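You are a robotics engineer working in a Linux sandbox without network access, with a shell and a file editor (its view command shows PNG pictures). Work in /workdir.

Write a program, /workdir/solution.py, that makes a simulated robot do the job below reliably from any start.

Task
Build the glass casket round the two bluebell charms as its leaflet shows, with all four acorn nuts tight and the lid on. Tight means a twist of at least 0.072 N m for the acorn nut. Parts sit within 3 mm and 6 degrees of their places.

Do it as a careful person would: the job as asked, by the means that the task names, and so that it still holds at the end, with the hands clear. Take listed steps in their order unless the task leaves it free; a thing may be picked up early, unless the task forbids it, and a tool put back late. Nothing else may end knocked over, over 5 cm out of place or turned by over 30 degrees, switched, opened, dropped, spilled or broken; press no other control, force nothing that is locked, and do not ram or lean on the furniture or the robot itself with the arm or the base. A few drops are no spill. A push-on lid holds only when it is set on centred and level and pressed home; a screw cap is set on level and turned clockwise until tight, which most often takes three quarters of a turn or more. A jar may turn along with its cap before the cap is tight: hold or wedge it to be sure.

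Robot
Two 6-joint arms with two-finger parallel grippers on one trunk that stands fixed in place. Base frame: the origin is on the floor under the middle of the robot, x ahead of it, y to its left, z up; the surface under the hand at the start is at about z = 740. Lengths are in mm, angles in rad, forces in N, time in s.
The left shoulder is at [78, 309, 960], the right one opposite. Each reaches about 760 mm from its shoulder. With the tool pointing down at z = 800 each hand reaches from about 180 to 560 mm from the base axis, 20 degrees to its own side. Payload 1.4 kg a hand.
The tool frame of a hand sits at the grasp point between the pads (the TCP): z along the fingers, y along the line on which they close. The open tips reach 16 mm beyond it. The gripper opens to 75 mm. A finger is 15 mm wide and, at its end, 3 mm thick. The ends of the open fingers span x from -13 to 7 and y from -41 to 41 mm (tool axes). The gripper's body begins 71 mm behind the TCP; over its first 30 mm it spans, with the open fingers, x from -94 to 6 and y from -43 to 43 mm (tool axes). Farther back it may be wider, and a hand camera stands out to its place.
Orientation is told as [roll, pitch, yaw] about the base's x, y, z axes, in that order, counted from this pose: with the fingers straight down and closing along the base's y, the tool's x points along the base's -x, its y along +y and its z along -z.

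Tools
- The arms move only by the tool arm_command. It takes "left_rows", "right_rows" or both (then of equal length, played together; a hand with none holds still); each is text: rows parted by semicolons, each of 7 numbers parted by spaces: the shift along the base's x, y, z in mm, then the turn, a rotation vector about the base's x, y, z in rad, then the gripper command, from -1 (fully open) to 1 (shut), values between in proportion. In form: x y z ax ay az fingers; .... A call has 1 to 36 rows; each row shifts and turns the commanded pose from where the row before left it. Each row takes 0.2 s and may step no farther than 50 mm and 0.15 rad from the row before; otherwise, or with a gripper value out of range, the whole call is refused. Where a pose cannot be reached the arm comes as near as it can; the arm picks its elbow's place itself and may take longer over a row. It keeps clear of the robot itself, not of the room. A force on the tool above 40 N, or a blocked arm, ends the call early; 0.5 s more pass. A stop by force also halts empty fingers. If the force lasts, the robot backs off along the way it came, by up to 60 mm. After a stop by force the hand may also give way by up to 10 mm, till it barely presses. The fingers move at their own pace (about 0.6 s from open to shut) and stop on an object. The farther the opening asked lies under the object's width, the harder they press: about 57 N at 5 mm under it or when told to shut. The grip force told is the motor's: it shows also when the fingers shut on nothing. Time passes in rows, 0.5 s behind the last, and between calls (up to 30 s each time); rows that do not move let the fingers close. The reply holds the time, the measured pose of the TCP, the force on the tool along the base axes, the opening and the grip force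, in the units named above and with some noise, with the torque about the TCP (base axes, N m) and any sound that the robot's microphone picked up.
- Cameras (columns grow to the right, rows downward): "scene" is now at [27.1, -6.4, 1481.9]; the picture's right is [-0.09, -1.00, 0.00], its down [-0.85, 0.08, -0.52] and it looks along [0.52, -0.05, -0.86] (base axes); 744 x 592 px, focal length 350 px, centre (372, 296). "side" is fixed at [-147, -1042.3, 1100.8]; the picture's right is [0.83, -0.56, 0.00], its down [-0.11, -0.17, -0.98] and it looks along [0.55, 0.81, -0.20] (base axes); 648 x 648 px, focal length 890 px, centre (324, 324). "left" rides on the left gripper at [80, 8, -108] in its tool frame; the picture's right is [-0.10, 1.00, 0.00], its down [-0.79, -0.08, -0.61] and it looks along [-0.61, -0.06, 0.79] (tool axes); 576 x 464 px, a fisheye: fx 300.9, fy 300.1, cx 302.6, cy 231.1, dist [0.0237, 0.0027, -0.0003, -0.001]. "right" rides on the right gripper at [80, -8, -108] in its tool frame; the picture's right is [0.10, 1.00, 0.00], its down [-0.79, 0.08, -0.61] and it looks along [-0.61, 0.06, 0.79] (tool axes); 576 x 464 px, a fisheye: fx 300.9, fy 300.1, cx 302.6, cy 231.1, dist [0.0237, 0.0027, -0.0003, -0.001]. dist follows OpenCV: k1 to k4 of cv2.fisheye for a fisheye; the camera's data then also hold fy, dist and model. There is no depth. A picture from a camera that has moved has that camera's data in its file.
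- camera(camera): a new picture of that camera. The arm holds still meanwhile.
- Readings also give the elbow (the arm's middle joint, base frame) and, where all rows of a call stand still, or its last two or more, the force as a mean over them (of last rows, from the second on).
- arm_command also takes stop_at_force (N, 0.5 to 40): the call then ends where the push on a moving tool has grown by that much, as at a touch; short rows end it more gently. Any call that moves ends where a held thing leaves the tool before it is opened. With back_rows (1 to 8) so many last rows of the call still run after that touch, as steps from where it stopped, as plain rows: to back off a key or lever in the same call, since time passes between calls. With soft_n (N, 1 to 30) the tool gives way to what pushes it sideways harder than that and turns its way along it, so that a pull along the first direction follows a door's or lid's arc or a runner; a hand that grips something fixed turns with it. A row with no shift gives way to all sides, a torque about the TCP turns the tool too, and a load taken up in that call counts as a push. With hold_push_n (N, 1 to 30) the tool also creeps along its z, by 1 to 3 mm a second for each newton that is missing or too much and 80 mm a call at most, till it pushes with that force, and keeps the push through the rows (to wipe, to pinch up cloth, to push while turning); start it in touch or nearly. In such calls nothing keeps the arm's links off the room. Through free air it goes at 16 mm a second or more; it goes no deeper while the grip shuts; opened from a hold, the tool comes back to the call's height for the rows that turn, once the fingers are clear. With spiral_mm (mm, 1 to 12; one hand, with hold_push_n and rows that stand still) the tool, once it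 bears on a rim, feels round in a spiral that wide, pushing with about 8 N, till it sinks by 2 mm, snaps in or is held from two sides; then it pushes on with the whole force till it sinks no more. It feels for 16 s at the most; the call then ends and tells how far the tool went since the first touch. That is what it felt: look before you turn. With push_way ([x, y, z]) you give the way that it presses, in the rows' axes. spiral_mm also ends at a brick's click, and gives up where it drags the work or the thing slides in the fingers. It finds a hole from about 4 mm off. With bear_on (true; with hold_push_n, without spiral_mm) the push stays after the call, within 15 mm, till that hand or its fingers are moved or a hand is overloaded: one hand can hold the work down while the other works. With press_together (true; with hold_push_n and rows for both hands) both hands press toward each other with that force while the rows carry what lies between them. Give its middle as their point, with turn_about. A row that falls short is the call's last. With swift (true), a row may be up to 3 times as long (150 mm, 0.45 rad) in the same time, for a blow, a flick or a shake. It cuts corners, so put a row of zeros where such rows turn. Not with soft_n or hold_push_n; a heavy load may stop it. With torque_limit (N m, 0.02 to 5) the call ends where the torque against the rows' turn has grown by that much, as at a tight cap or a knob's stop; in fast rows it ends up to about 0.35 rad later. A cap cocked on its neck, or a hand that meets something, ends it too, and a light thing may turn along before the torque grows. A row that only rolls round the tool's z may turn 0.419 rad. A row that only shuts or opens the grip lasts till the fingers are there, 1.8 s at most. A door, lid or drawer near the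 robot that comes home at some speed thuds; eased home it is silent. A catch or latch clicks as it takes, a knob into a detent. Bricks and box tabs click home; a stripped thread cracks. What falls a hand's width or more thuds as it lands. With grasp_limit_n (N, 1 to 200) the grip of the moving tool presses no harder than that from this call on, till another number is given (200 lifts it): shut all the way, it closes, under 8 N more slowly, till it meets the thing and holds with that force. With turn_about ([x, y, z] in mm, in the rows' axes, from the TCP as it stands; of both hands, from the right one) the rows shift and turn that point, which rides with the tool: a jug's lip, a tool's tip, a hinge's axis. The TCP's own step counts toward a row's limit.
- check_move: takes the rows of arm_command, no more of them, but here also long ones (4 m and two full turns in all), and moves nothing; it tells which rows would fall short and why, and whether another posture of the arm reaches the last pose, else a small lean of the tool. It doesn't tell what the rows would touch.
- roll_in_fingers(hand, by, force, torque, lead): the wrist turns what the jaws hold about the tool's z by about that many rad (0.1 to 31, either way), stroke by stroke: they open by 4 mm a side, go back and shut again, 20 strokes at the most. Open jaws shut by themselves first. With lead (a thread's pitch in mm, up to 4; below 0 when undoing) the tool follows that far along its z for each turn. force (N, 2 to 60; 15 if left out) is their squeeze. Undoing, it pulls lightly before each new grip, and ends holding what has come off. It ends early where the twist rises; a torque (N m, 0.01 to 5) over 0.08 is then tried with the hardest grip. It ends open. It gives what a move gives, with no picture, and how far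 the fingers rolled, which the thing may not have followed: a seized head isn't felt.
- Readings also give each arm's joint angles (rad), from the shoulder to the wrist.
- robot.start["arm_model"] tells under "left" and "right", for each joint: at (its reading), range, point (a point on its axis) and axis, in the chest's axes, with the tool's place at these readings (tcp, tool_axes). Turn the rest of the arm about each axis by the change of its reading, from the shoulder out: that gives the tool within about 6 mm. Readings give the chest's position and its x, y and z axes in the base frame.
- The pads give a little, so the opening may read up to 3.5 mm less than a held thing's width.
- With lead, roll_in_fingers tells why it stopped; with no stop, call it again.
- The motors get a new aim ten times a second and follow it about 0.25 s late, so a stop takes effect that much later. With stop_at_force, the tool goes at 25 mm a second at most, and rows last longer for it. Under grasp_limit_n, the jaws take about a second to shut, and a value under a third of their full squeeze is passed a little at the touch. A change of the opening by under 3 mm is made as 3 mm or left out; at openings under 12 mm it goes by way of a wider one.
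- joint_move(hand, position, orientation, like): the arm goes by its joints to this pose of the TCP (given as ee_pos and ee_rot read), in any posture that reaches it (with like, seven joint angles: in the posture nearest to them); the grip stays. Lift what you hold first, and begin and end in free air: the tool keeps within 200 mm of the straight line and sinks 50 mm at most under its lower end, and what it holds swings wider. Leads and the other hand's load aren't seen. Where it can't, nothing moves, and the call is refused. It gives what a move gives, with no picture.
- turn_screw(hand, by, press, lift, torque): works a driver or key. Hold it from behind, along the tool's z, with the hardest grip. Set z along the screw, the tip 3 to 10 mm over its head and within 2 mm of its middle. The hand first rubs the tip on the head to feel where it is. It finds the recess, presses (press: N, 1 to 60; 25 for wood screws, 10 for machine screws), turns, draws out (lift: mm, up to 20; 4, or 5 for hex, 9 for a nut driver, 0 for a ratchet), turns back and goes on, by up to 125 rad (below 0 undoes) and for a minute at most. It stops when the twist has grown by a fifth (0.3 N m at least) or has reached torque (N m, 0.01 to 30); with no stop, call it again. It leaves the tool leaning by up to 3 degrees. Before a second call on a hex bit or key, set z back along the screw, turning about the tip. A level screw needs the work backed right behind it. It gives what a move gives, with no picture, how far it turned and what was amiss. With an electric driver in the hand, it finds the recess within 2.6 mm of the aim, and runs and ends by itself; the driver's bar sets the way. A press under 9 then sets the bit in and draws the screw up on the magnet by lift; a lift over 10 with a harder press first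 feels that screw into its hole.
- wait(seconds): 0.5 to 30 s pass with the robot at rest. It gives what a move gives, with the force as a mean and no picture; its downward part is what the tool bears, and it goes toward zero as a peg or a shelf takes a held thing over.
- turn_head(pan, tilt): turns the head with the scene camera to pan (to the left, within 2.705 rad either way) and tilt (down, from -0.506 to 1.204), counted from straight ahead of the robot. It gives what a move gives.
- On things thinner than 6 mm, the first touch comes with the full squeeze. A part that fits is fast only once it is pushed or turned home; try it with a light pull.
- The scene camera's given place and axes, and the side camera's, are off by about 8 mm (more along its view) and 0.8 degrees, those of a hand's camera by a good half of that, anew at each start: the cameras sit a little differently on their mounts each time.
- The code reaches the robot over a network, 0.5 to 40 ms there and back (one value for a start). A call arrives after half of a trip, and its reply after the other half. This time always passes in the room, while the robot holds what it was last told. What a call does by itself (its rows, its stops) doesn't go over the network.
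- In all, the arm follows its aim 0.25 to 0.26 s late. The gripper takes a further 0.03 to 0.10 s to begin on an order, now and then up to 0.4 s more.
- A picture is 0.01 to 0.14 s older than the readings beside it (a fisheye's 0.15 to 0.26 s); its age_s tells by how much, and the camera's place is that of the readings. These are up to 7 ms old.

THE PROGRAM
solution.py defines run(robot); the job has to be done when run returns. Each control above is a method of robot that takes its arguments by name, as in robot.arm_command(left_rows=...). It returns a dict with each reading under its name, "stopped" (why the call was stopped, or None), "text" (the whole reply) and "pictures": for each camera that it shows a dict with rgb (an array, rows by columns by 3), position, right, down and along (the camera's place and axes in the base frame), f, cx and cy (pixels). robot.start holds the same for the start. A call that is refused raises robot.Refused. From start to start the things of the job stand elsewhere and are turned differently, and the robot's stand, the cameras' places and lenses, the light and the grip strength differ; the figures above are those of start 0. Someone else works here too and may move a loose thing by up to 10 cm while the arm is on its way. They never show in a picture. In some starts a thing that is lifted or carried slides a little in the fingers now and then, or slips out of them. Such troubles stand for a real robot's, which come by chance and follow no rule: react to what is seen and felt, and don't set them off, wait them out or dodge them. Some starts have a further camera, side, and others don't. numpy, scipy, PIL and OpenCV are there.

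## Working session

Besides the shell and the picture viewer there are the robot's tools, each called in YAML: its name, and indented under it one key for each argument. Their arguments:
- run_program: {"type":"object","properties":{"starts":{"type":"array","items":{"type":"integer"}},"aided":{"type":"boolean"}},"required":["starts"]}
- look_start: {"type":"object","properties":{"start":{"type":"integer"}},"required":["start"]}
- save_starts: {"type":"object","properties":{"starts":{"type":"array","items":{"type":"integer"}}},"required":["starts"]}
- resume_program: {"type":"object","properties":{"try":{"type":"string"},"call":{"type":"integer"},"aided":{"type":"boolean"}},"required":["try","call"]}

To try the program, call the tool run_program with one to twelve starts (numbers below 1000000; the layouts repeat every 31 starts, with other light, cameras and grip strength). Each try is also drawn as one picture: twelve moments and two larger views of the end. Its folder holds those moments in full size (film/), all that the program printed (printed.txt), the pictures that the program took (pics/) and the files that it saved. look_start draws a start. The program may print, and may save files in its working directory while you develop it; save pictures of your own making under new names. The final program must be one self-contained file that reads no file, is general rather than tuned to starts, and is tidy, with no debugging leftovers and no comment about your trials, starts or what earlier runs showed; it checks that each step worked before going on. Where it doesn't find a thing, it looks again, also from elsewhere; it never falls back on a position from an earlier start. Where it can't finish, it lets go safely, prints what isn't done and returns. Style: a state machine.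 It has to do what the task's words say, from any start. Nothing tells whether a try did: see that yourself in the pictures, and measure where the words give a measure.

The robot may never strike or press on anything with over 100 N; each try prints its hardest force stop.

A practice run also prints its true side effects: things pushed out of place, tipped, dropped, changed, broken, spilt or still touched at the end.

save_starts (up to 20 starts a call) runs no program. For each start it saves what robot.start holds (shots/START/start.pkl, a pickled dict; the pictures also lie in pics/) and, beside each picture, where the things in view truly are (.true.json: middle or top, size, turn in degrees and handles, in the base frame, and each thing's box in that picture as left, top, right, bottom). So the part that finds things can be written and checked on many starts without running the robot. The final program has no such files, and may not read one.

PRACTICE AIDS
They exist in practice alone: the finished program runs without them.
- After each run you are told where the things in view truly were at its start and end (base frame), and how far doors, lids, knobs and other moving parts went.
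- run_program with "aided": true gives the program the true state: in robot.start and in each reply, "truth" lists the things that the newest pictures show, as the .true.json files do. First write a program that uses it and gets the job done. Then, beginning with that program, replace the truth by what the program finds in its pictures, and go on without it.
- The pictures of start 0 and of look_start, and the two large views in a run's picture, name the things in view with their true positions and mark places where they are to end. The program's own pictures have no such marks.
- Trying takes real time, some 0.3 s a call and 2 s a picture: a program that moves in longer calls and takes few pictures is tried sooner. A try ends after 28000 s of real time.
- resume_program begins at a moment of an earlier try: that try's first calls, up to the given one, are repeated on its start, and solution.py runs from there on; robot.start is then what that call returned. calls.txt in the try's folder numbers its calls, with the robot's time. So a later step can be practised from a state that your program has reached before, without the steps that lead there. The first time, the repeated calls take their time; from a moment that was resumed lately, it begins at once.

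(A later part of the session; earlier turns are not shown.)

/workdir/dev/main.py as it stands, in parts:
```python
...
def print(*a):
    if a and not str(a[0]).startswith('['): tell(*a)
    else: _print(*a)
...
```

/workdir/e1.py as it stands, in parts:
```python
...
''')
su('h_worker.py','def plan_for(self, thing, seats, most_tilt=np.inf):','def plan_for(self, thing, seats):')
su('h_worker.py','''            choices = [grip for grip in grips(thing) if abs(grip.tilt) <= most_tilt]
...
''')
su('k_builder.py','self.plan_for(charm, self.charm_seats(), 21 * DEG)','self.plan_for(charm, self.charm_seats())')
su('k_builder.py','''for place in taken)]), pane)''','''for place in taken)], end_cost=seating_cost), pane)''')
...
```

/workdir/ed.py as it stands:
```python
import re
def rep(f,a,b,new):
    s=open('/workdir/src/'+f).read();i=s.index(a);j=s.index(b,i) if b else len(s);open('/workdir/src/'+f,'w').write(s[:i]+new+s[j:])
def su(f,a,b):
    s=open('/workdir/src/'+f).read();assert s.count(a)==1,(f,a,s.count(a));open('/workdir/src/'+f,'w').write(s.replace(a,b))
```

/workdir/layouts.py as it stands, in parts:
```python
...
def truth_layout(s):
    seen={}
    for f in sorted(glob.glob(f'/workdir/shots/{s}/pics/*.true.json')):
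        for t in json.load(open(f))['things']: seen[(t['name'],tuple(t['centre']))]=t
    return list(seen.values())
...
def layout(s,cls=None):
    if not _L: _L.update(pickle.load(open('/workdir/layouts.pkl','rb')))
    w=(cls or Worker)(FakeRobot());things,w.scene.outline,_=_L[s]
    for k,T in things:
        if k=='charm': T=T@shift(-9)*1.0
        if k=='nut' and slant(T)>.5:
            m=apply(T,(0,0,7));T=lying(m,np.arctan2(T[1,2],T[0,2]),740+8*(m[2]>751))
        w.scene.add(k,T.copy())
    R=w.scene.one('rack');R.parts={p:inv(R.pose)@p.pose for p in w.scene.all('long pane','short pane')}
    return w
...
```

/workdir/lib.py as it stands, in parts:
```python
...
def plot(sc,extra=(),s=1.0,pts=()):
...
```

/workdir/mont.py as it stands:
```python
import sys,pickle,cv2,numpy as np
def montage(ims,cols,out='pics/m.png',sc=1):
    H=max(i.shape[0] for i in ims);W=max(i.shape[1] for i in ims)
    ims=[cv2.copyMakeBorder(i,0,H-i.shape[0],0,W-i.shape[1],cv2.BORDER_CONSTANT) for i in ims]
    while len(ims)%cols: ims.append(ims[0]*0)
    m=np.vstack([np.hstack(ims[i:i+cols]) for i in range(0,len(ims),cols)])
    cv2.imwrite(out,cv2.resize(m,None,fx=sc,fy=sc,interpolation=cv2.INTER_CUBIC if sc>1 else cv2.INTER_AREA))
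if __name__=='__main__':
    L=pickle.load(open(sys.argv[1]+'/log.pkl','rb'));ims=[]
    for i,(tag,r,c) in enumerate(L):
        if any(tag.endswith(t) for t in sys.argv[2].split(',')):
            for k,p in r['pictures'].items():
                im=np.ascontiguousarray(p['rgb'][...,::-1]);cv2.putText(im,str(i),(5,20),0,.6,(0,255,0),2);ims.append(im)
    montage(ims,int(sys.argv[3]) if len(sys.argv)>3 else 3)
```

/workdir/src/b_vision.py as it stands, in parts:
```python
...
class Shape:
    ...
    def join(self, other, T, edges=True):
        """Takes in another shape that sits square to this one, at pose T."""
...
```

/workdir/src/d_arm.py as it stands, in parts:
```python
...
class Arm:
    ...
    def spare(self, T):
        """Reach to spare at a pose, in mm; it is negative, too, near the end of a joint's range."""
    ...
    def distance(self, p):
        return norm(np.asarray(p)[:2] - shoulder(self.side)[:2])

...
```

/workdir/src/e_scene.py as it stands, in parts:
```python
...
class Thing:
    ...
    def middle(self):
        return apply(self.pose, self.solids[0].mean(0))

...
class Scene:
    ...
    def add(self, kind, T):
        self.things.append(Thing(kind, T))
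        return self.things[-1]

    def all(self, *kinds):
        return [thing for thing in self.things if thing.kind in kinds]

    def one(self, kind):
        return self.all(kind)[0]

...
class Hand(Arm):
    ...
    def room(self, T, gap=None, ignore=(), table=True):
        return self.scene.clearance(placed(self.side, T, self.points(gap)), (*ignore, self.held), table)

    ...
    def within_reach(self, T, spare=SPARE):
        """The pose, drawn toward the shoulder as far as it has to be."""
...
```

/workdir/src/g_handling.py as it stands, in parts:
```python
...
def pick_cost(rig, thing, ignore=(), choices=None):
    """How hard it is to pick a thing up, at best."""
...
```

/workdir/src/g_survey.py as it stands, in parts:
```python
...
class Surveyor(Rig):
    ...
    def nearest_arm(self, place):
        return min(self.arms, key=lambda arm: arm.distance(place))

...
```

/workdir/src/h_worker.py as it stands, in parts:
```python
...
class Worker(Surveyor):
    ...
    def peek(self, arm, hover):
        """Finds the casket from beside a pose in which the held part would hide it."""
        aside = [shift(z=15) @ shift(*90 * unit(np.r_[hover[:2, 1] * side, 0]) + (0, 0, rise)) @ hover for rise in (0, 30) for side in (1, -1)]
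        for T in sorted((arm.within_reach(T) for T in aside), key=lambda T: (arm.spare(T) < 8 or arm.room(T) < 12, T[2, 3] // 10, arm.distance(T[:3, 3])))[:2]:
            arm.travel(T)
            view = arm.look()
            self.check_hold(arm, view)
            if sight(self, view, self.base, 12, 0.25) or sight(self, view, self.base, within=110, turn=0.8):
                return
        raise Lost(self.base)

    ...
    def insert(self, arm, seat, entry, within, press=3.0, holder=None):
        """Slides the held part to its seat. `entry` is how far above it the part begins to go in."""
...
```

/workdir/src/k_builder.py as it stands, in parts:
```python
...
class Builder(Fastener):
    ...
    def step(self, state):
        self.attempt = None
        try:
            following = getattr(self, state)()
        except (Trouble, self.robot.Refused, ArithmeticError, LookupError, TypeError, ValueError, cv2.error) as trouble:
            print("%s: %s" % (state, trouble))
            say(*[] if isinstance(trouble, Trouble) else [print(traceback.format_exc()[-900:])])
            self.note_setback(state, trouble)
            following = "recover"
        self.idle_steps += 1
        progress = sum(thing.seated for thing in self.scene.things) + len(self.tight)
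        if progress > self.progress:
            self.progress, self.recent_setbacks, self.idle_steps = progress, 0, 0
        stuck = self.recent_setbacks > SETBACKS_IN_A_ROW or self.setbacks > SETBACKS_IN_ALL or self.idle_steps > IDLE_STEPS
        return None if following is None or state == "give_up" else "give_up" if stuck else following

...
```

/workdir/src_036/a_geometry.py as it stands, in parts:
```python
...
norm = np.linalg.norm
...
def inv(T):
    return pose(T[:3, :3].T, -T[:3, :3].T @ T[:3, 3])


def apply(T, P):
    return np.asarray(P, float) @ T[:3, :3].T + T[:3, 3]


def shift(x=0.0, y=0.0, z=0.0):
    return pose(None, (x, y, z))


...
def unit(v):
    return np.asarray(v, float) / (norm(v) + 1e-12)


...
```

```bash
cd /workdir && export OMP_NUM_THREADS=1 && python3 - <<'EOF'
from ed import *
su('k_builder.py','except (Trouble, self.robot.Refused, ArithmeticError, LookupError, TypeError, ValueError, cv2.error) as trouble:','except Exception as trouble:')
su('h_worker.py','''        aside = [shift(z=15) @ shift(*90 * unit(np.r_[hover[:2, 1] * side, 0]) + (0, 0, rise)) @ hover for rise in (0, 30) for side in (1, -1)]
        for T in sorted((arm.within_reach(T) for T in aside), key=lambda T: (arm.spare(T) < 8 or arm.room(T) < 12, T[2, 3] // 10, arm.distance(T[:3, 3])))[:2]:
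''','''        aside = [arm.within_reach(shift(*side * unit(hover[:2, 1]), rise) @ hover) for rise in (15, 45) for side in (90, -90)]
        for T in sorted(aside, key=lambda T: 1000 * (arm.spare(T) < 8 or arm.room(T) < 12) + 10 * T[2, 3] + arm.distance(T[:3, 3]))[:2]:
''')
s=open('layouts.py').read().replace("    R=w.scene.one('rack')","    w.scene.add('guard',np.eye(4))\n    R=w.scene.one('rack')");open('layouts.py','w').write(s)
EOF
time timeout 570 python3 dry.py $(seq 0 30) > dry_out.txt 2>&1; cut -c1-700 dry_out.txt
```

```text
0 [13s] site (370.0 10.0 740.0 yaw  6 cushion:l t5 c3 >(376 168) base:r t14 c2 >(370 10) cushion:l t5 c4 | charm:r t10 c4 | charm:r t14 c6 | longP:l t0 c0 | shortP:l t0 c0 | shortP:l t5 c6 | RACK c5 [-70.   0.   0.] longP:l t5 c0 | RACK c0 [70.  0.  0.] nut:r t40 c18 >(358 140) nut:r t40 c14 >(415 162) rim:r t20 c4 | nut:l t45 c7 up >(352 144) nut:l t0 c0 n31| nut:l t0 c0 >(359 144) nut:l t45 c7 up >(352 144) nut:l t0 c0 n33| nut:r t5 c2 >(345 -216) nut:r t-29 c7 up >(352 -216) nut:r t0 c0 n31| nut:r t-25 c6 >(352 -223) nut:r t-25 c9 up >(352 -216) nut:r t0 c0 n33| Sr 10 Sl 13 Sl 10 Sr 12 lid:r t5 c0
1 [8s] site (370.0 100.0 740.0 yaw 14 cushion:l t5 c3 >(388 264) nut:l t0 c1 >(345 336) base:l t0 c0 >(370 100) cushion:l t5 c4 | charm:l t0 c3 | TROUBLE fit_charms no rake
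2 [18s] site (340.0 80.0 740.0 yaw  9 cushion:r t5 c4 >(328 -516) nut:l t0 c0 >(297 -39) base:l t0 c0 >(340 80) cushion:r t10 c5 | charm:r t0 c3 | RAKE charm c4 charm:r t40 c13 >(316 -348) charm:r t0 c3 | longP:l t0 c0 | longP:l t0 c0 | shortP:l t0 c0 | shortP:l t0 c0 | rim:r t0 c1 | nut:l t35 c11 up >(388 360) nut:l t0 c0 n33| nut:l t-35 c7 up >(388 360) nut:l t0 c0 n33| nut:r t-29 c7 up >(304 -36) nut:l t0 c0 n33| nut:r t-35 c6 up >(304 -36) nut:l t0 c0 n31| Sl 22 Sr 18 Sl 25 Sl 23 lid:r t14 c2
3 [12s] site (370.0 10.0 740.0 yaw  10 lid:r t0 c5 >(460 -144) cushion:r t25 c9 >(376 -408) base:l t14 c2 >(370 10) cushion:r t5 c4 | charm:r t45 c17 >(364 -408) charm:r t0 c3 | charm:r t45 c20 >(364 -408) charm:r t0 c3 | longP:l t0 c0 | shortP:l t0 c0 | longP:l t5 c0 | shortP:l t10 c1 | rim:r t20 c8 | nut:r t-25 c8 up >(352 -132) nut:r t0 c0 n33| nut:r t-25 c9 up >(352 -132) nut:r t0 c0 n31| nut:r t20 c5 up >(352 144) nut:l t0 c0 n33| nut:r t20 c11 >(352 151) nut:r t40 c24 up >(484 48) nut:l t0 c0 n31| Sl 13 Sr 10 Sr 12 Sl 10 lid:r t5 c0
4 [12s] site (410.0 0.0 740.0 yaw 9 45 cushion:r t14 c7 >(424 -408) nut:r t10 c2 >(393 -276) base:l t25 c4 >(410 0) cushion:r t5 c4 | charm:r t5 c4 | charm:r t20 c7 | longP:l t0 c0 | shortP:l t0 c0 | shortP:l t20 c3 | RACK c4 [-50.   0.   0.] longP:l t14 c3 | RACK c0 [50.  0.  0.] RAKE nut c44 rim:r t25 c18 | nut:r t-35 c7 up >(400 -324) nut:r t0 c0 n31| nut:r t-25 c9 up >(400 -276) nut:r t0 c0 n31| nut:l t-35 c6 up >(400 132) nut:l t0 c0 n31| nut:r t45 c12 >(393 132) nut:l t0 c0 >(393 132) nut:l t0 c0 >(393 132) nut:l t0 c0 >(393 132) nut:l t0 c0 >(393 132) nut:l t0 c0 >(393 132) nut:l t0 c0 >(393 132) TROUBLE fit_nuts a nut does not come to stand within reach
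5 [20s] site (330.0 -60.0 740.0 yaw 19 lid:r t-14 c9 >(412 -540) nut:r t0 c1 >(297 -204) nut:r t0 c1 >(408 -150) base:r t0 c0 >(330 -60) cushion:l t5 c4 | charm:r t0 c3 | charm:r t-35 c20 >(436 60) charm:l t0 c4 | RACK c33 [-70. -45. -24.] shortP:l t20 c3 | longP:l t-14 c4 | longP:r t40 c7 | shortP:r t35 c8 | RACK c12 [50. 32. 24.] nut:r t45 c16 >(252 -186) rim:r t0 c0 | nut:l t40 c18 up >(352 -180) nut:r t0 c0 n33| nut:r t-29 c9 up >(304 -204) nut:r t0 c0 n31| nut:r t0 c1 >(297 -204) nut:r t-29 c9 up >(304 -204) nut:r t0 c1 up >(304 -204) nut:r t0 c1 up >(304 -204) nut:r t0 c1 up >(304 -204) nut:r t0 c1 up >(304 -204) nut:r t0 c1 up >(304 -204) TROUBLE fit_nuts a nut does not come to stand 
6 [25s] site (370.0 -10.0 740.0 yaw 8 lid:r t0 c5 >(376 -420) base:l t0 c0 >(370 -10) cushion:l t5 c4 | charm:r t0 c3 | charm:r t10 c5 | longP:l t0 c0 | shortP:l t0 c0 | shortP:l t14 c2 | longP:l t10 c7 | RAKE nut c10 rim:l t25 c18 | nut:r t20 c2 >(358 135) nut:l t-29 c7 up >(352 132) nut:l t0 c0 n33| nut:r t-35 c7 up >(352 -228) nut:r t0 c0 n33| nut:l t-29 c7 up >(352 132) nut:l t0 c0 n31| nut:r t40 c13 up >(352 -228) nut:r t0 c0 n31| Sl 12 Sr 9 Sr 13 Sl 10 lid:r t0 c0
7 [21s] site (370.0 10.0 740.0 yaw  6 lid:r t0 c5 >(376 -420) base:l t0 c0 >(370 10) cushion:l t5 c4 | charm:r t0 c4 | RAKE charm c14 charm:r t45 c28 >(364 180) charm:l t0 c3 | longP:l t0 c0 | shortP:l t0 c0 | shortP:l t10 c1 | longP:l t0 c2 | nut:l t45 c14 >(345 168) rim:r t25 c17 | nut:l t-29 c7 up >(352 168) nut:l t0 c0 n31| nut:l t-35 c5 up >(352 144) nut:l t0 c0 n33| nut:l t45 c12 up >(340 -156) nut:r t0 c0 n31| nut:r t45 c8 up >(352 -216) nut:r t0 c0 n33| Sr 10 Sl 13 Sl 10 Sr 12 lid:r t5 c0
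8 [11s] site (370.0 10.0 740.0 yaw  8 cushion:r t14 c7 >(376 -468) base:l t0 c0 >(370 10) cushion:r t5 c4 | charm:r t0 c3 | charm:r t29 c11 >(364 -144) charm:r t0 c3 | longP:l t0 c0 | shortP:l t0 c0 | longP:l t5 c0 | shortP:l t10 c1 | nut:r t45 c23 >(345 -132) rim:r t20 c4 | nut:r t45 c7 up >(352 -180) nut:r t0 c0 n31| nut:r t-25 c11 up >(352 -180) nut:r t0 c0 n33| nut:r t-25 c10 up >(340 132) nut:l t0 c0 n31| nut:r t45 c19 up >(484 72) nut:l t0 c0 n33| Sr 10 Sl 13 Sl 10 Sr 12 lid:r t5 c0
9 [9s] site (370.0 100.0 740.0 yaw 14 cushion:r t20 c7 >(376 -516) base:l t0 c1 >(370 100) cushion:r t20 c7 | charm:r t0 c3 | charm:r t20 c11 | longP:l t0 c0 | longP:l t0 c0 | shortP:l t0 c0 | shortP:l t0 c0 | rim:r t20 c3 | nut:r t45 c12 up >(340 -24) nut:l t0 c0 n33| nut:l t45 c10 up >(340 360) nut:l t0 c0 n33| nut:r t-25 c16 up >(340 -24) nut:l t0 c0 n31| nut:r t45 c14 >(343 -17) nut:l t-25 c11 up >(340 360) nut:l t0 c0 n33| Sl 12 Sr 21 Sr 14 Sl 10 lid:l t10 c2
10 [28s] site (370.0 110.0 740.0 yaw 5 base:l t0 c0 >(370 110) cushion:l t5 c4 | charm:r t0 c6 | RAKE charm c7 charm:r t35 c14 >(352 -60) charm:l t0 c3 | longP:l t0 c0 | shortP:l t0 c0 | shortP:l t0 c0 | longP:l t0 c0 | RAKE nut c5 nut:r t40 c17 >(359 -60) rim:r t20 c5 | nut:l t45 c8 up >(352 240) nut:l t0 c0 n31| nut:r t-35 c6 up >(352 240) nut:l t0 c0 n33| nut:l t45 c8 up >(352 240) nut:l t0 c0 n33| nut:r t-25 c19 up >(352 240) nut:l t0 c0 n33| Sr 21 Sl 12 Sl 9 Sr 14 lid:l t20 c3
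11 [10s] site (370.0 20.0 740.0 yaw  12 cushion:r t5 c3 >(388 -468) base:r t14 c2 >(370 20) cushion:r t5 c4 | charm:l t0 c3 | charm:r t0 c5 | shortP:l t0 c0 | longP:l t5 c0 | shortP:l t20 c3 | longP:l t-14 c6 | nut:r t45 c14 >(358 -123) nut:r t45 c24 >(348 162) rim:r t0 c1 | nut:r t-29 c7 up >(400 -132) nut:r t0 c0 n31| nut:r t40 c25 up >(484 36) nut:l t0 c0 n31| nut:r t-35 c6 up >(352 -180) nut:r t0 c0 n33| nut:r t-29 c7 up >(352 156) nut:l t0 c0 n33| Sr 9 Sl 13 Sl 9 Sr 12 lid:r t5 c0
12 [24s] site (380.0 100.0 740.0 yaw 12 nut:l t0 c1 >(355 -101) base:l t0 c0 >(380 100) cushion:l t5 c4 | charm:r t0 c4 | RAKE charm c11 charm:r t45 c14 >(376 252) charm:l t0 c3 | longP:l t0 c0 | shortP:l t0 c0 | shortP:l t0 c4 | RACK c6 [-70. -15.   0.] longP:l t0 c0 | RACK c0 [70. 15.  0.] rim:r t25 c18 | nut:r t45 c7 up >(352 -108) nut:l t0 c0 n33| nut:r t-25 c15 up >(364 276) nut:l t0 c0 n33| nut:r t45 c7 up >(352 -108) nut:l t0 c0 n31| nut:r t-35 c7 up >(364 276) nut:l t0 c0 n33| Sl 12 Sr 21 Sr 13 Sl 10 lid:l t14 c2
13 [12s] site (410.0 110.0 740.0 yaw 40 cushion:l t25 c13 >(520 -24) base:l t35 c6 >(410 110) cushion:l t25 c8 | charm:r t20 c7 | charm:r t45 c19 >(400 264) charm:l t0 c3 | longP:l t0 c0 | shortP:l t0 c0 | shortP:l t0 c3 | RACK c5 [-70.   0.   0.] longP:l t0 c0 | RACK c0 [70.  0.  0.] rim:r t20 c13 | nut:r t-25 c10 up >(400 264) nut:l t0 c0 n31| nut:r t0 c7 up >(484 -24) nut:l t0 c6 n31| nut:r t45 c22 up >(484 -24) nut:l t0 c6 n33| nut:r t45 c22 up >(484 -24) nut:l t0 c6 n31| Sl 23 Sl 11 Sl 10 Sr 24 lid:l t-10 c5
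14 [25s] site (380.0 50.0 740.0 yaw  12 cushion:r t5 c2 >(388 -336) base:l t-10 c2 >(380 50) cushion:r t10 c5 | charm:r t0 c3 | charm:l t5 c4 | TROUBLE fit_panes no rack plan
15 [17s] site (370.0 20.0 740.0 yaw  7 nut:r t0 c1 >(412 -223) base:l t0 c0 >(370 20) cushion:l t5 c4 | charm:r t0 c3 | charm:r t0 c3 | longP:l t0 c0 | shortP:l t0 c0 | shortP:l t5 c1 | longP:l t0 c6 | RAKE nut c4 nut:r t40 c18 >(348 149) rim:r t10 c2 | nut:r t-29 c8 up >(340 -240) nut:r t0 c0 n33| nut:l t-25 c8 up >(352 156) nut:l t0 c0 n33| nut:r t-25 c9 up >(412 -216) nut:r t0 c0 n31| nut:r t25 c2 >(345 152) nut:l t-25 c8 up >(352 156) nut:l t0 c0 n31| Sl 13 Sr 9 Sr 12 Sl 9 lid:r t5 c0
16 [18s] site (370.0 10.0 740.0 yaw  10 lid:r t0 c6 >(376 -516) cushion:r t45 c24 >(712 -264) base:l t10 c1 >(370 10) cushion:r t45 c17 | charm:r t0 c3 | charm:r t20 c7 | longP:l t0 c0 | shortP:l t0 c0 | shortP:l t10 c1 | longP:l t5 c5 | RAKE nut c4 rim:r t20 c6 | nut:r t-25 c8 up >(352 -120) nut:r t0 c0 n31| nut:r t-29 c7 up >(352 -132) nut:r t0 c0 n33| nut:r t-25 c10 up >(352 144) nut:l t0 c0 n31| nut:r t35 c3 >(345 144) nut:l t-29 c7 up >(352 144) nut:l t0 c0 n33| Sr 10 Sl 13 Sl 10 Sr 12 lid:r t5 c0
17 [23s] site (370.0 10.0 740.0 yaw  6 cushion:l t5 c5 >(364 276) base:l t10 c1 >(370 10) cushion:l t5 c4 | charm:r t29 c17 >(364 -216) charm:r t0 c3 | RAKE charm c8 charm:r t40 c20 >(364 -216) charm:r t0 c3 | longP:l t0 c0 | shortP:l t0 c0 | shortP:l t10 c1 | longP:l t0 c10 | rim:r t0 c1 | nut:r t-35 c6 up >(352 -204) nut:r t0 c0 n31| nut:r t0 c1 >(345 -204) nut:r t-29 c7 up >(352 -204) nut:r t0 c0 n33| nut:r t45 c11 up >(352 180) nut:l t0 c0 n31| nut:r t-25 c9 up >(352 144) nut:l t0 c0 n33| Sr 10 Sl 13 Sl 10 Sr 12 lid:r t5 c0
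18 [13s] site (330.0 20.0 740.0 yaw  4 cushion:r t5 c2 >(340 -288) base:l t0 c0 >(330 20) cushion:r t5 c4 | charm:r t0 c3 | charm:r t0 c3 | longP:l t0 c0 | longP:l t0 c0 | shortP:l t0 c0 | shortP:l t0 c0 | rim:r t0 c0 | nut:r t-29 c7 up >(304 -168) nut:r t0 c0 n33| nut:r t-35 c6 up >(304 -168) nut:r t0 c0 n31| nut:l t-14 c2 >(311 156) nut:l t0 c0 >(297 152) nut:l t-25 c8 up >(304 156) nut:l t0 c0 n33| nut:r t20 c2 >(300 149) nut:l t-29 c7 up >(304 156) nut:l t0 c0 n33| Sl 12 Sr 13 Sr 13 Sl 11 lid:r t-5 c1
19 [43s] site (330.0 -10.0 740.0 yaw 4 lid:r t0 c5 >(328 -468) base:l t0 c0 >(330 -10) cushion:l t5 c4 | charm:r t0 c3 | RAKE charm c7 charm:r t35 c10 >(316 144) charm:l t0 c3 | longP:l t0 c0 | longP:l t0 c0 | shortP:l t0 c0 | shortP:l t5 c0 | TROUBLE gather_nuts no rake
20 [1s] site (410.0 140.0 740.0 yaw 36 TROUBLE place_base no way to move the cushion
21 [13s] site (330.0 -20.0 740.0 yaw 4 lid:r t0 c5 >(328 -468) base:l t0 c0 >(330 -20) cushion:l t5 c4 | charm:r t0 c3 | charm:r t20 c14 | longP:l t0 c0 | shortP:l t0 c0 | longP:l t0 c0 | shortP:l t5 c1 | rim:r t14 c3 | nut:l t-35 c5 up >(304 120) nut:l t0 c0 n31| nut:r t5 c1 >(297 123) nut:r t45 c10 up >(376 120) nut:l t0 c0 n33| nut:r t0 c0 >(297 -156) nut:r t-35 c5 up >(304 -156) nut:r t0 c0 n33| nut:r t10 c1 >(297 -159) nut:l t35 c26 up >(376 -192) nut:r t0 c0 n33| Sr 11 Sl 14 Sl 12 Sr 12 lid:r t0 c0
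22 [2s] site (340.0 -50.0 740.0 yaw 19 lid:r t0 c7 >(436 -432) TROUBLE place_base no way to move the cushion
23 [9s] site (340.0 100.0 740.0 yaw 5 cushion:l t5 c4 >(316 -84) base:l t0 c0 >(340 100) cushion:l t5 c4 | charm:l t0 c3 | charm:r t20 c12 | longP:l t0 c0 | longP:l t0 c0 | shortP:l t0 c0 | shortP:l t0 c0 | rim:r t5 c1 | nut:r t0 c0 >(297 -12) nut:r t-29 c7 up >(304 -12) nut:l t0 c0 n33| nut:l t45 c7 up >(304 -12) nut:l t0 c0 n31| nut:r t0 c0 >(307 -18) nut:l t35 c10 up >(304 -12) nut:l t0 c0 n33| nut:r t-25 c8 up >(304 -12) nut:l t0 c0 n33| Sr 18 Sl 21 Sl 23 Sl 25 lid:r t20 c3
24 [8s] site (370.0 80.0 740.0 yaw  12 cushion:r t5 c1 >(400 -240) base:l t0 c0 >(370 80) cushion:r t14 c6 | charm:r t0 c3 | charm:r t20 c13 | longP:l t0 c0 | shortP:l t0 c0 | shortP:l t5 c0 | longP:l t14 c7 | rim:r t10 c2 | nut:l t40 c10 up >(352 216) nut:l t0 c0 n33| nut:r t40 c11 up >(352 -60) nut:l t0 c0 n33| nut:r t45 c10 up >(352 -60) nut:l t0 c0 n31| nut:r t45 c10 up >(352 -60) nut:l t0 c0 n33| Sl 11 Sr 23 Sr 13 Sl 9 lid:r t20 c3
25 [45s] site (370.0 10.0 740.0 yaw  10 cushion:l t5 c2 >(376 180) nut:r t0 c1 >(400 -211) base:l t10 c2 >(370 10) cushion:l t5 c4 | charm:r t0 c3 | RAKE charm c10 charm:r t40 c24 >(364 156) charm:l t0 c3 | longP:l t0 c0 | shortP:l t0 c0 | shortP:l t5 c11 | RACK c6 [-80.   0.   0.] longP:l t5 c1 | RACK c0 [80.  0.  0.] TROUBLE gather_nuts no rake
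26 [39s] site (370.0 10.0 740.0 yaw  10 lid:r t0 c5 >(376 -516) nut:r t0 c0 >(345 -132) base:l t0 c0 >(370 10) cushion:l t5 c4 | charm:r t0 c3 | RAKE charm c13 charm:r t40 c11 >(364 156) charm:l t0 c3 | longP:l t0 c0 | shortP:l t0 c0 | shortP:l t10 c8 | RACK c6 [-70.   0.   0.] longP:l t5 c1 | RACK c0 [70.  0.  0.] RAKE nut c9 nut:r t40 c14 >(345 144) rim:r t20 c4 | nut:r t-25 c9 up >(400 -156) nut:r t0 c0 n31| nut:l t-29 c7 up >(352 144) nut:l t0 c0 n31| nut:r t-29 c7 up >(352 -132) nut:r t0 c0 n33| nut:r t45 c12 up >(352 180) nut:l t0 c0 n33| Sr 10 Sl 13 Sl 10 Sr 12 lid:r t5 c0
27 [18s] site (370.0 10.0 740.0 yaw  6 lid:r t0 c2 >(388 -372) base:l t0 c0 >(370 10) cushion:l t5 c4 | charm:r t0 c3 | RAKE charm c3 charm:r t-20 c19 | longP:l t0 c0 | shortP:l t0 c0 | shortP:l t5 c10 | RACK c6 [-80.   0.   0.] longP:l t5 c0 | RACK c0 [80.  0.  0.] rim:r t20 c9 | nut:r t35 c19 up >(352 -132) nut:r t0 c0 n31| nut:r t45 c7 up >(352 -132) nut:r t0 c0 n33| nut:r t45 c11 up >(352 180) nut:l t0 c0 n31| nut:r t45 c12 up >(352 180) nut:l t0 c0 n33| Sr 10 Sl 13 Sl 10 Sr 12 lid:r t5 c0
28 [12s] site (370.0 10.0 740.0 yaw  10 lid:r t0 c1 >(412 -168) cushion:r t25 c6 >(424 -288) base:l t20 c3 >(370 10) cushion:r t5 c4 | charm:r t0 c3 | charm:r t40 c15 >(364 156) charm:l t0 c3 | longP:l t0 c0 | shortP:l t0 c0 | longP:l t5 c1 | shortP:l t10 c1 | rim:r t20 c6 | nut:r t-25 c13 up >(352 -252) nut:r t0 c0 n31| nut:r t0 c10 >(345 -252) nut:r t-35 c6 up >(352 -252) nut:r t0 c0 n33| nut:l t35 c20 up >(352 144) nut:l t0 c0 n31| nut:r t45 c11 >(345 140) nut:l t-25 c8 up >(352 144) nut:l t0 c0 n33| Sr 10 Sl 13 Sl 10 Sr 12 lid:r t5 c0
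29 [13s] site (350.0 110.0 740.0 yaw 10 cushion:l t5 c3 >(328 252) nut:r t5 c1 >(307 -174) base:l t0 c0 >(350 110) cushion:l t5 c4 | charm:r t0 c4 | RAKE charm c2 charm:r t35 c12 >(316 240) charm:l t0 c3 | longP:l t0 c0 | shortP:l t0 c0 | shortP:l t0 c0 | longP:l t0 c0 | rim:r t10 c2 | nut:l t-14 c2 >(309 228) nut:l t-35 c6 up >(316 228) nut:l t0 c0 n33| nut:l t0 c1 >(322 224) nut:l t0 c1 >(322 224) nut:l t0 c1 >(322 224) nut:l t0 c1 >(322 224) nut:l t0 c1 >(322 224) nut:l t0 c1 >(322 224) nut:l t0 c1 >(322 224) TROUBLE fit_nuts a nut does not come to stand within reach
30 [18s] site (340.0 50.0 740.0 yaw  4 lid:r t0 c1 >(328 -276) base:l t0 c0 >(340 50) cushion:l t5 c4 | charm:l t0 c3 | RAKE charm c2 charm:r t40 c13 >(328 204) charm:l t0 c3 | longP:l t0 c0 | longP:l t0 c0 | shortP:l t0 c0 | shortP:l t0 c0 | rim:l t0 c0 | nut:r t-35 c7 up >(280 -72) nut:r t0 c0 n31| nut:l t0 c0 >(300 185) nut:l t-35 c6 up >(304 192) nut:l t0 c0 n33| nut:l t-5 c1 >(300 185) nut:l t-35 c6 up >(304 192) nut:l t0 c0 n33| nut:r t0 c1 up >(244 96) nut:l t0 c0 n33| Sr 9 Sl 10 Sl 12 Sr 15 lid:r t0 c0
real	4m41.167s
user	9m6.471s
sys	0m0.990s
```

```bash
cd /workdir && export OMP_NUM_THREADS=1 && ls runs/036_start68/ck_* runs/036_start69/ck_* | tr '\n' ' ' && cat >> lib.py <<'EOF'
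def upgrade(w):
    old=w.__dict__.pop('seated',[])
    for t in w.scene.things:
        t.__dict__.setdefault('seated',t in old);t.__dict__.setdefault('failures',[])
    if not w.scene.all('guard'): w.scene.add('guard',np.eye(4))
    return w
_load=load
def load(path):
    w,s=_load(path);return upgrade(w),s
EOF
cat > t7.py <<'EOF'
from dry import *
ims=[]
def crop(a,txt):
    a=a[40:720,150:1150].copy();cv2.putText(a,txt,(10,30),0,1,(0,0,0),2);return a
for p in (glob.glob('runs/036_start68/ck_0416*')[0],glob.glob('runs/036_start69/ck_0264*')[0]):
    w,s=load(p[5:]);ims.append(crop(plot(w.scene),p[9:18]))
for n in (19,25):
    w=layout(n);ims.append(crop(plot(w.scene),str(n)))
montage(ims,2,sc=.9)
EOF
python3 t7.py
```

```text
runs/036_start68/ck_0043_find_parts.pkl runs/036_start68/ck_0075_place_base.pkl runs/036_start68/ck_0094_place_base.pkl runs/036_start68/ck_0118_fit_cushion.pkl runs/036_start68/ck_0118_place_base.pkl runs/036_start68/ck_0140_fit_charms.pkl runs/036_start68/ck_0181_fit_charms.pkl runs/036_start68/ck_0181_recover.pkl runs/036_start68/ck_0210_fit_charms.pkl runs/036_start68/ck_0243_fit_charms.pkl runs/036_start68/ck_0243_fit_panes.pkl runs/036_start68/ck_0291_fit_panes.pkl runs/036_start68/ck_0332_fit_panes.pkl runs/036_start68/ck_0368_fit_panes.pkl runs/036_start68/ck_0416_fit_panes.pkl runs/036_start68/ck_0416_gather_nuts.pkl runs/036_start68/ck_0416_recover.pkl runs/036_start68/ck_0416_return_rack.pkl runs/036_start69/ck_0043_find_parts.pkl runs/036_start69/ck_0074_place_base.pkl runs/036_start69/ck_0082_recover.pkl runs/036_start69/ck_0088_place_base.pkl runs/036_start69/ck_0108_place_base.pkl runs/036_start69/ck_0132_fit_cushion.pkl runs/036_start69/ck_0132_place_base.pkl runs/036_start69/ck_0176_fit_charms.pkl runs/036_start69/ck_0218_fit_charms.pkl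 runs/036_start69/ck_0218_recover.pkl runs/036_start69/ck_0264_fit_charms.pkl runs/036_start69/ck_0264_recover.pkl 
```

View /workdir/pics/m.png

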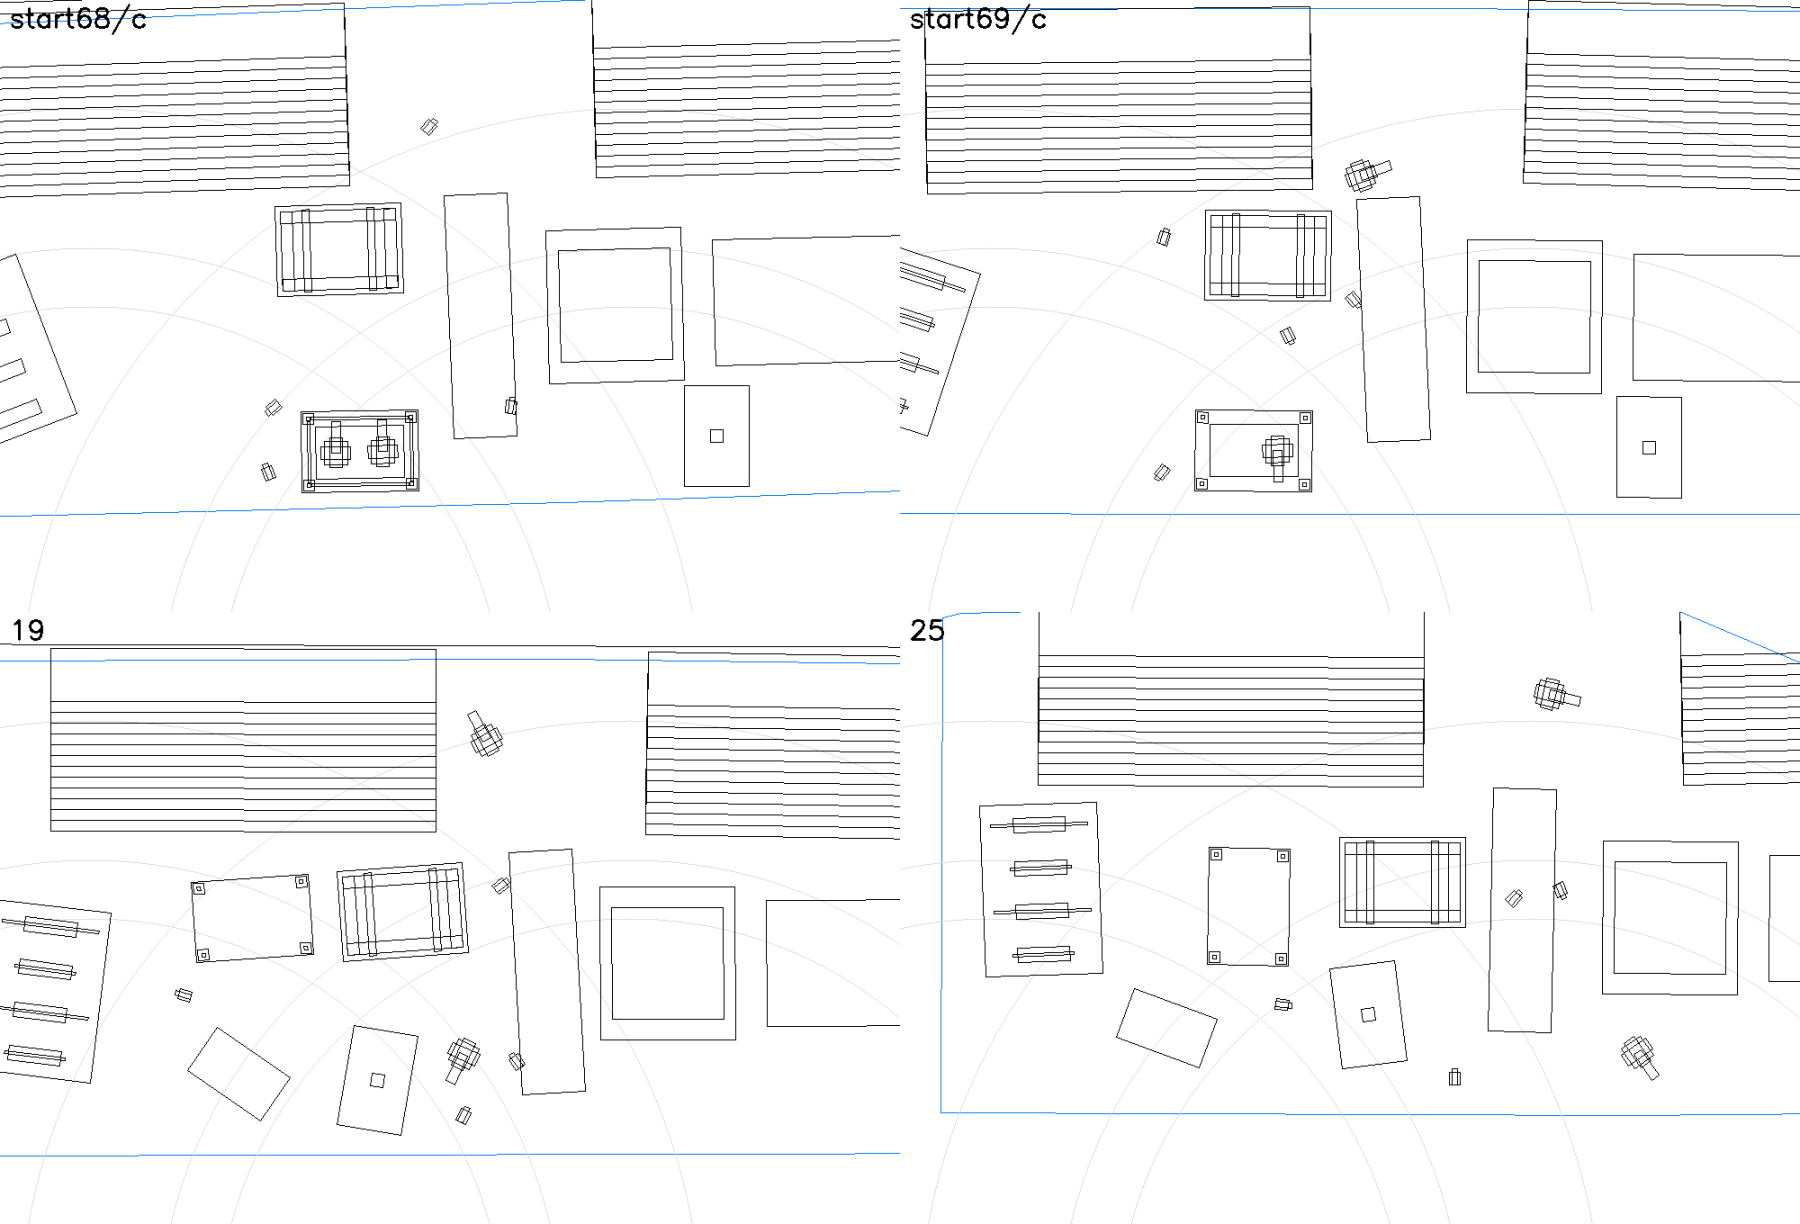

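```bash
cd /workdir && export OMP_NUM_THREADS=1 && cat > t7.py <<'EOF'
from dry import *
from multiprocessing import Pool
def f(n):
    w=layout(n);tr=truth_layout(n);out=[]
    nb=w.scene.one('nut board');rb=w.scene.one('rim board')
    for t in w.scene.all('nut','charm'):
        loose=w.scene.all('lid','cushion','base','nut','charm')
        c=pick_cost(w,t,loose)
        x=min((x for x in tr if x['name'] in('acorn nut','bluebell charm')),key=lambda x:norm(np.array(x['centre'])[:2]-t.middle[:2]))
        a=w.nearest_arm(t.middle);L=apply(inv(nb.pose),t.middle)
        if c>13 or abs(x['tilt']-90*(t.kind=='nut'))>4: out.append('%2d %5s r%d (%d %d) z%.0f tilt%.0f c%.0f board(%.0f %.0f) rimb %.0f'%(n,t.kind,a.distance(t.middle),*t.middle[:2],x['centre'][2],x['tilt'],c,abs(L[0])-135,abs(L[1])-35,rb.distance(t.middle[None])[0]))
    return '\n'.join(out)
for r in Pool(2).imap(f,range(31)):
    if r: print(r)
EOF
python3 t7.py; sed -n 1,60p src/c_shapes.py | head -5; grep -n "def hand_points" -B32 -A28 src/c_shapes.py
```

```text
 0 charm r305 (363 -264) z749 tilt19 c0 board(8 -7) rimb 176
 0   nut r628 (686 -241) z747 tilt90 c18 board(43 29) rimb 54
 0   nut r584 (642 -254) z747 tilt90 c13 board(-0 15) rimb 30
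 1 charm r724 (776 -193) z752 tilt19 cinf board(10 -11) rimb 176
 1   nut r491 (549 -252) z746 tilt90 c16 board(-58 15) rimb 127
 2 charm r659 (702 -154) z746 tilt0 cinf board(109 53) rimb 123
 3 charm r665 (723 -252) z746 tilt0 c14 board(73 -26) rimb 109
 3   nut r478 (530 -209) z749 tilt0 c1 board(-122 14) rimb 24
 4   nut r733 (782 -171) z747 tilt90 cinf board(52 109) rimb 97
 5 charm r141 (185 -235) z754 tilt0 c13 board(-4 -23) rimb 130
 5   nut r486 (515 -470) z747 tilt90 c15 board(129 68) rimb 181
 6   nut r697 (727 -96) z747 tilt90 cinf board(83 17) rimb 94
 7 charm r340 (380 -184) z753 tilt23 c1 board(-4 6) rimb 189
 7 charm r647 (679 -113) z746 tilt0 cinf board(36 -20) rimb 59
 7   nut r579 (606 107) z747 tilt90 c14 board(-26 205) rimb 43
 8   nut r649 (706 -236) z747 tilt90 c23 board(60 18) rimb 73
10 charm r703 (756 -203) z746 tilt0 cinf board(112 17) rimb 126
10   nut r700 (759 -271) z747 tilt90 cinf board(112 -19) rimb 156
11   nut r635 (694 -266) z747 tilt90 c14 board(37 70) rimb 72
11   nut r648 (703 -217) z747 tilt90 c23 board(41 120) rimb 79
12 charm r695 (747 -194) z746 tilt0 cinf board(107 -28) rimb 146
13   nut r389 (443 -228) z749 tilt0 c0 board(-14 19) rimb 124


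# ---------------------------------------------------------------- the parts (origin: middle of the underside)

CORNERS = np.array([(1, 1), (-1, 1), (-1, -1), (1, -1)])
155-def gripper_points():
156-    """Points on one finger (shut, at y > 0) and on the rest of the hand, for keeping clear of things."""
157-    finger = []
158-    for z in (16, 13, 10, 6, 2, -3, -8, -14, -20, -27, -34, -42, -50, -58, -66):
159-        rear = np.interp(-z, (-16, -2, 34, 50, 62), (-4.5, -17, -50, -72, -94))
160-        thick = np.interp(-z, (-16, 12, 30, 50, 64), (2.8, 7.7, 15.4, 23.6, 26))
161-        xs = np.linspace(rear, 6.8, int((6.8 - rear) / 6) + 2)
162-        finger += [(x, y, z) for x in xs for y in (0.2, thick)]
163-        finger += [(x, y, z) for x in (rear, 6.8) for y in np.arange(5, thick - 2, 6)]
164-    body = list(itertools.product(np.linspace(-94, 7, 9), np.linspace(-43, 43, 8), (-71,)))
165-    body += itertools.product((-94, -44, 7), (-43, 0, 43), (-86, -101))
166-    body += [(-44 + 33 * np.cos(a), 33 * np.sin(a), z) for a in np.arange(8) * np.pi / 4 for z in (-130, -170, -210)]
167-    camera = box_corners((-14, -14, -24), (14, 14, 2)) @ CAMERA_AXES.T + (80, 0, -108)
168-    camera = np.vstack([camera + (0, y, 0) for y in (-8, 8)])
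169-    return np.array(finger), np.vstack([body, camera])
170-
171-
172-FINGER_POINTS, BODY_POINTS = gripper_points()
173-BULK_POINTS = np.vstack([BODY_POINTS, FINGER_POINTS[FINGER_POINTS[:, 2] < -30]])
174-
175-
176-WRIST_POINTS = np.array(list(itertools.product((60, 100), (-30, 30), (-30, 45))) + list(itertools.product((-40, 40), (-40, 40), (45, 110))))
177-
178-
179-def placed(side, T, points):
180-    """Points of the hand at pose T, and those of the wrist's motors behind it."""
181-    wrist = apply(T, WRIST_TO_TCP)
182-    across = unit(np.cross(UP, wrist - shoulder(side)))
183-    outward = unit(np.cross(T[:3, 2], across))
184-    return np.vstack([apply(T, points), wrist + WRIST_POINTS @ (outward, across, np.cross(outward, across))])
185-
186-
187:def hand_points(gap):
188-    finger = FINGER_POINTS + (0, gap / 2, 0)
189-    return np.vstack([finger, finger * (1, -1, 1), BODY_POINTS])multiprocessing.pool.RemoteTraceback: 
"""
Traceback (most recent call last):
  File "/workdir/t7.py", line 5, in f
    nb=w.scene.one('nut board');rb=w.scene.one('rim board')
  File "/workdir/src/e_scene.py", line 114, in one
    return self.all(kind)[0]
           ~~~~~~~~~~~~~~^^^
IndexError: list index out of range
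"""

The above exception was the direct cause of the following exception:

Traceback (most recent call last):
  File "/workdir/t7.py", line 13, in <module>
    for r in Pool(2).imap(f,range(31)):
             ~~~~~~~~~~~~^^^^^^^^^^^^^
IndexError: list index out of range
```

```bash
cd /workdir && export OMP_NUM_THREADS=1 && sed -i "s/nb=w.scene.one('nut board');rb=w.scene.one('rim board')/nb=(w.scene.all('nut board')+[w.base])[0];rb=(w.scene.all('rim board')+[w.base])[0]/; s/range(31)/range(14,31)/" t7.py && python3 t7.py; python3 - <<'EOF'
import sys;sys.path.insert(0,'/workdir')
from layouts import *
for t in truth_layout(19): print(t['name'],t['centre'],t.get('size'),t.get('yaw'),t.get('tilt'))
EOF
```

```text
14 charm r372 (427 -237) z754 tilt28 c0 board(202 30) rimb 143
15   nut r691 (749 -250) z747 tilt90 cinf board(106 10) rimb 132
16   nut r691 (751 -327) z747 tilt90 cinf board(106 48) rimb 192
17 charm r654 (698 -155) z746 tilt0 cinf board(73 107) rimb 81
17 charm r575 (635 -301) z750 tilt20 c12 board(1 -35) rimb 70
19 charm r677 (718 -140) z746 tilt0 cinf board(126 18) rimb 139
19   nut r325 (360 -174) z746 tilt90 cinf board(-37 4) rimb 133
19   nut r516 (555 -155) z746 tilt90 c16 board(-37 12) rimb 40
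20   nut r703 (745 -144) z747 tilt90 cinf board(51 15) rimb 99
25 charm r709 (769 -321) z746 tilt0 cinf board(105 -10) rimb 184
25   nut r492 (551 -333) z746 tilt90 cinf board(-111 7) rimb 105
26 charm r718 (777 -254) z746 tilt0 cinf board(133 -27) rimb 163
26   nut r712 (762 -183) z747 tilt90 cinf board(118 28) rimb 134
27 charm r675 (735 -302) z746 tilt0 cinf board(90 22) rimb 165
28 charm r615 (673 -251) z748 tilt5 c11 board(190 -13) rimb 86
29 charm r716 (763 -166) z746 tilt0 cinf board(96 245) rimb 189
30 charm r672 (708 -124) z746 tilt0 cinf board(164 -15) rimb 205
30   nut r400 (447 -197) z749 tilt0 c0 board(-98 17) rimb 127
casket base [520.0, 120.0, 773.0] [130.0, 90.0, 67.0] -86.0 0
velvet cushion [347.0, 135.0, 746.0] [98.0, 58.0, 12.0] 55.0 0
bluebell charm [361.0, -111.0, 746.0] [34.0, 52.0, 12.0] 65.0 0
bluebell charm [726.0, -136.0, 746.0] [34.0, 52.0, 12.0] -61.0 0
long pane [511.0, 344.0, 771.0] [108.0, 3.0, 46.0] -97.0 0
short pane [463.0, 350.0, 771.0] [68.0, 3.0, 46.0] -97.0 0
long pane [415.0, 356.0, 771.0] [108.0, 3.0, 46.0] -97.0 0
short pane [368.0, 362.0, 771.0] [68.0, 3.0, 46.0] -97.0 0
casket rim [527.0, -47.0, 759.0] [128.0, 88.0, 4.0] -86.0 0
casket lid [340.0, -19.0, 753.0] [112.0, 72.0, 26.0] -10.0 0
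acorn nut [362.0, -173.0, 746.0] [13.0, 13.0, 18.0] 126.0 90
acorn nut [302.0, -115.0, 747.0] [13.0, 13.0, 18.0] 65.0 90
acorn nut [557.0, -157.0, 746.0] [13.0, 13.0, 18.0] 39.0 90
acorn nut [435.0, 197.0, 747.0] [13.0, 13.0, 18.0] 164.0 90
acorn board [459.0, -210.0, 744.0] [70.0, 270.0, 8.0] -87.0 0
fluted bead [410.0, -295.0, 752.0] [15.0, 15.0, 9.0] 0.0 0
```

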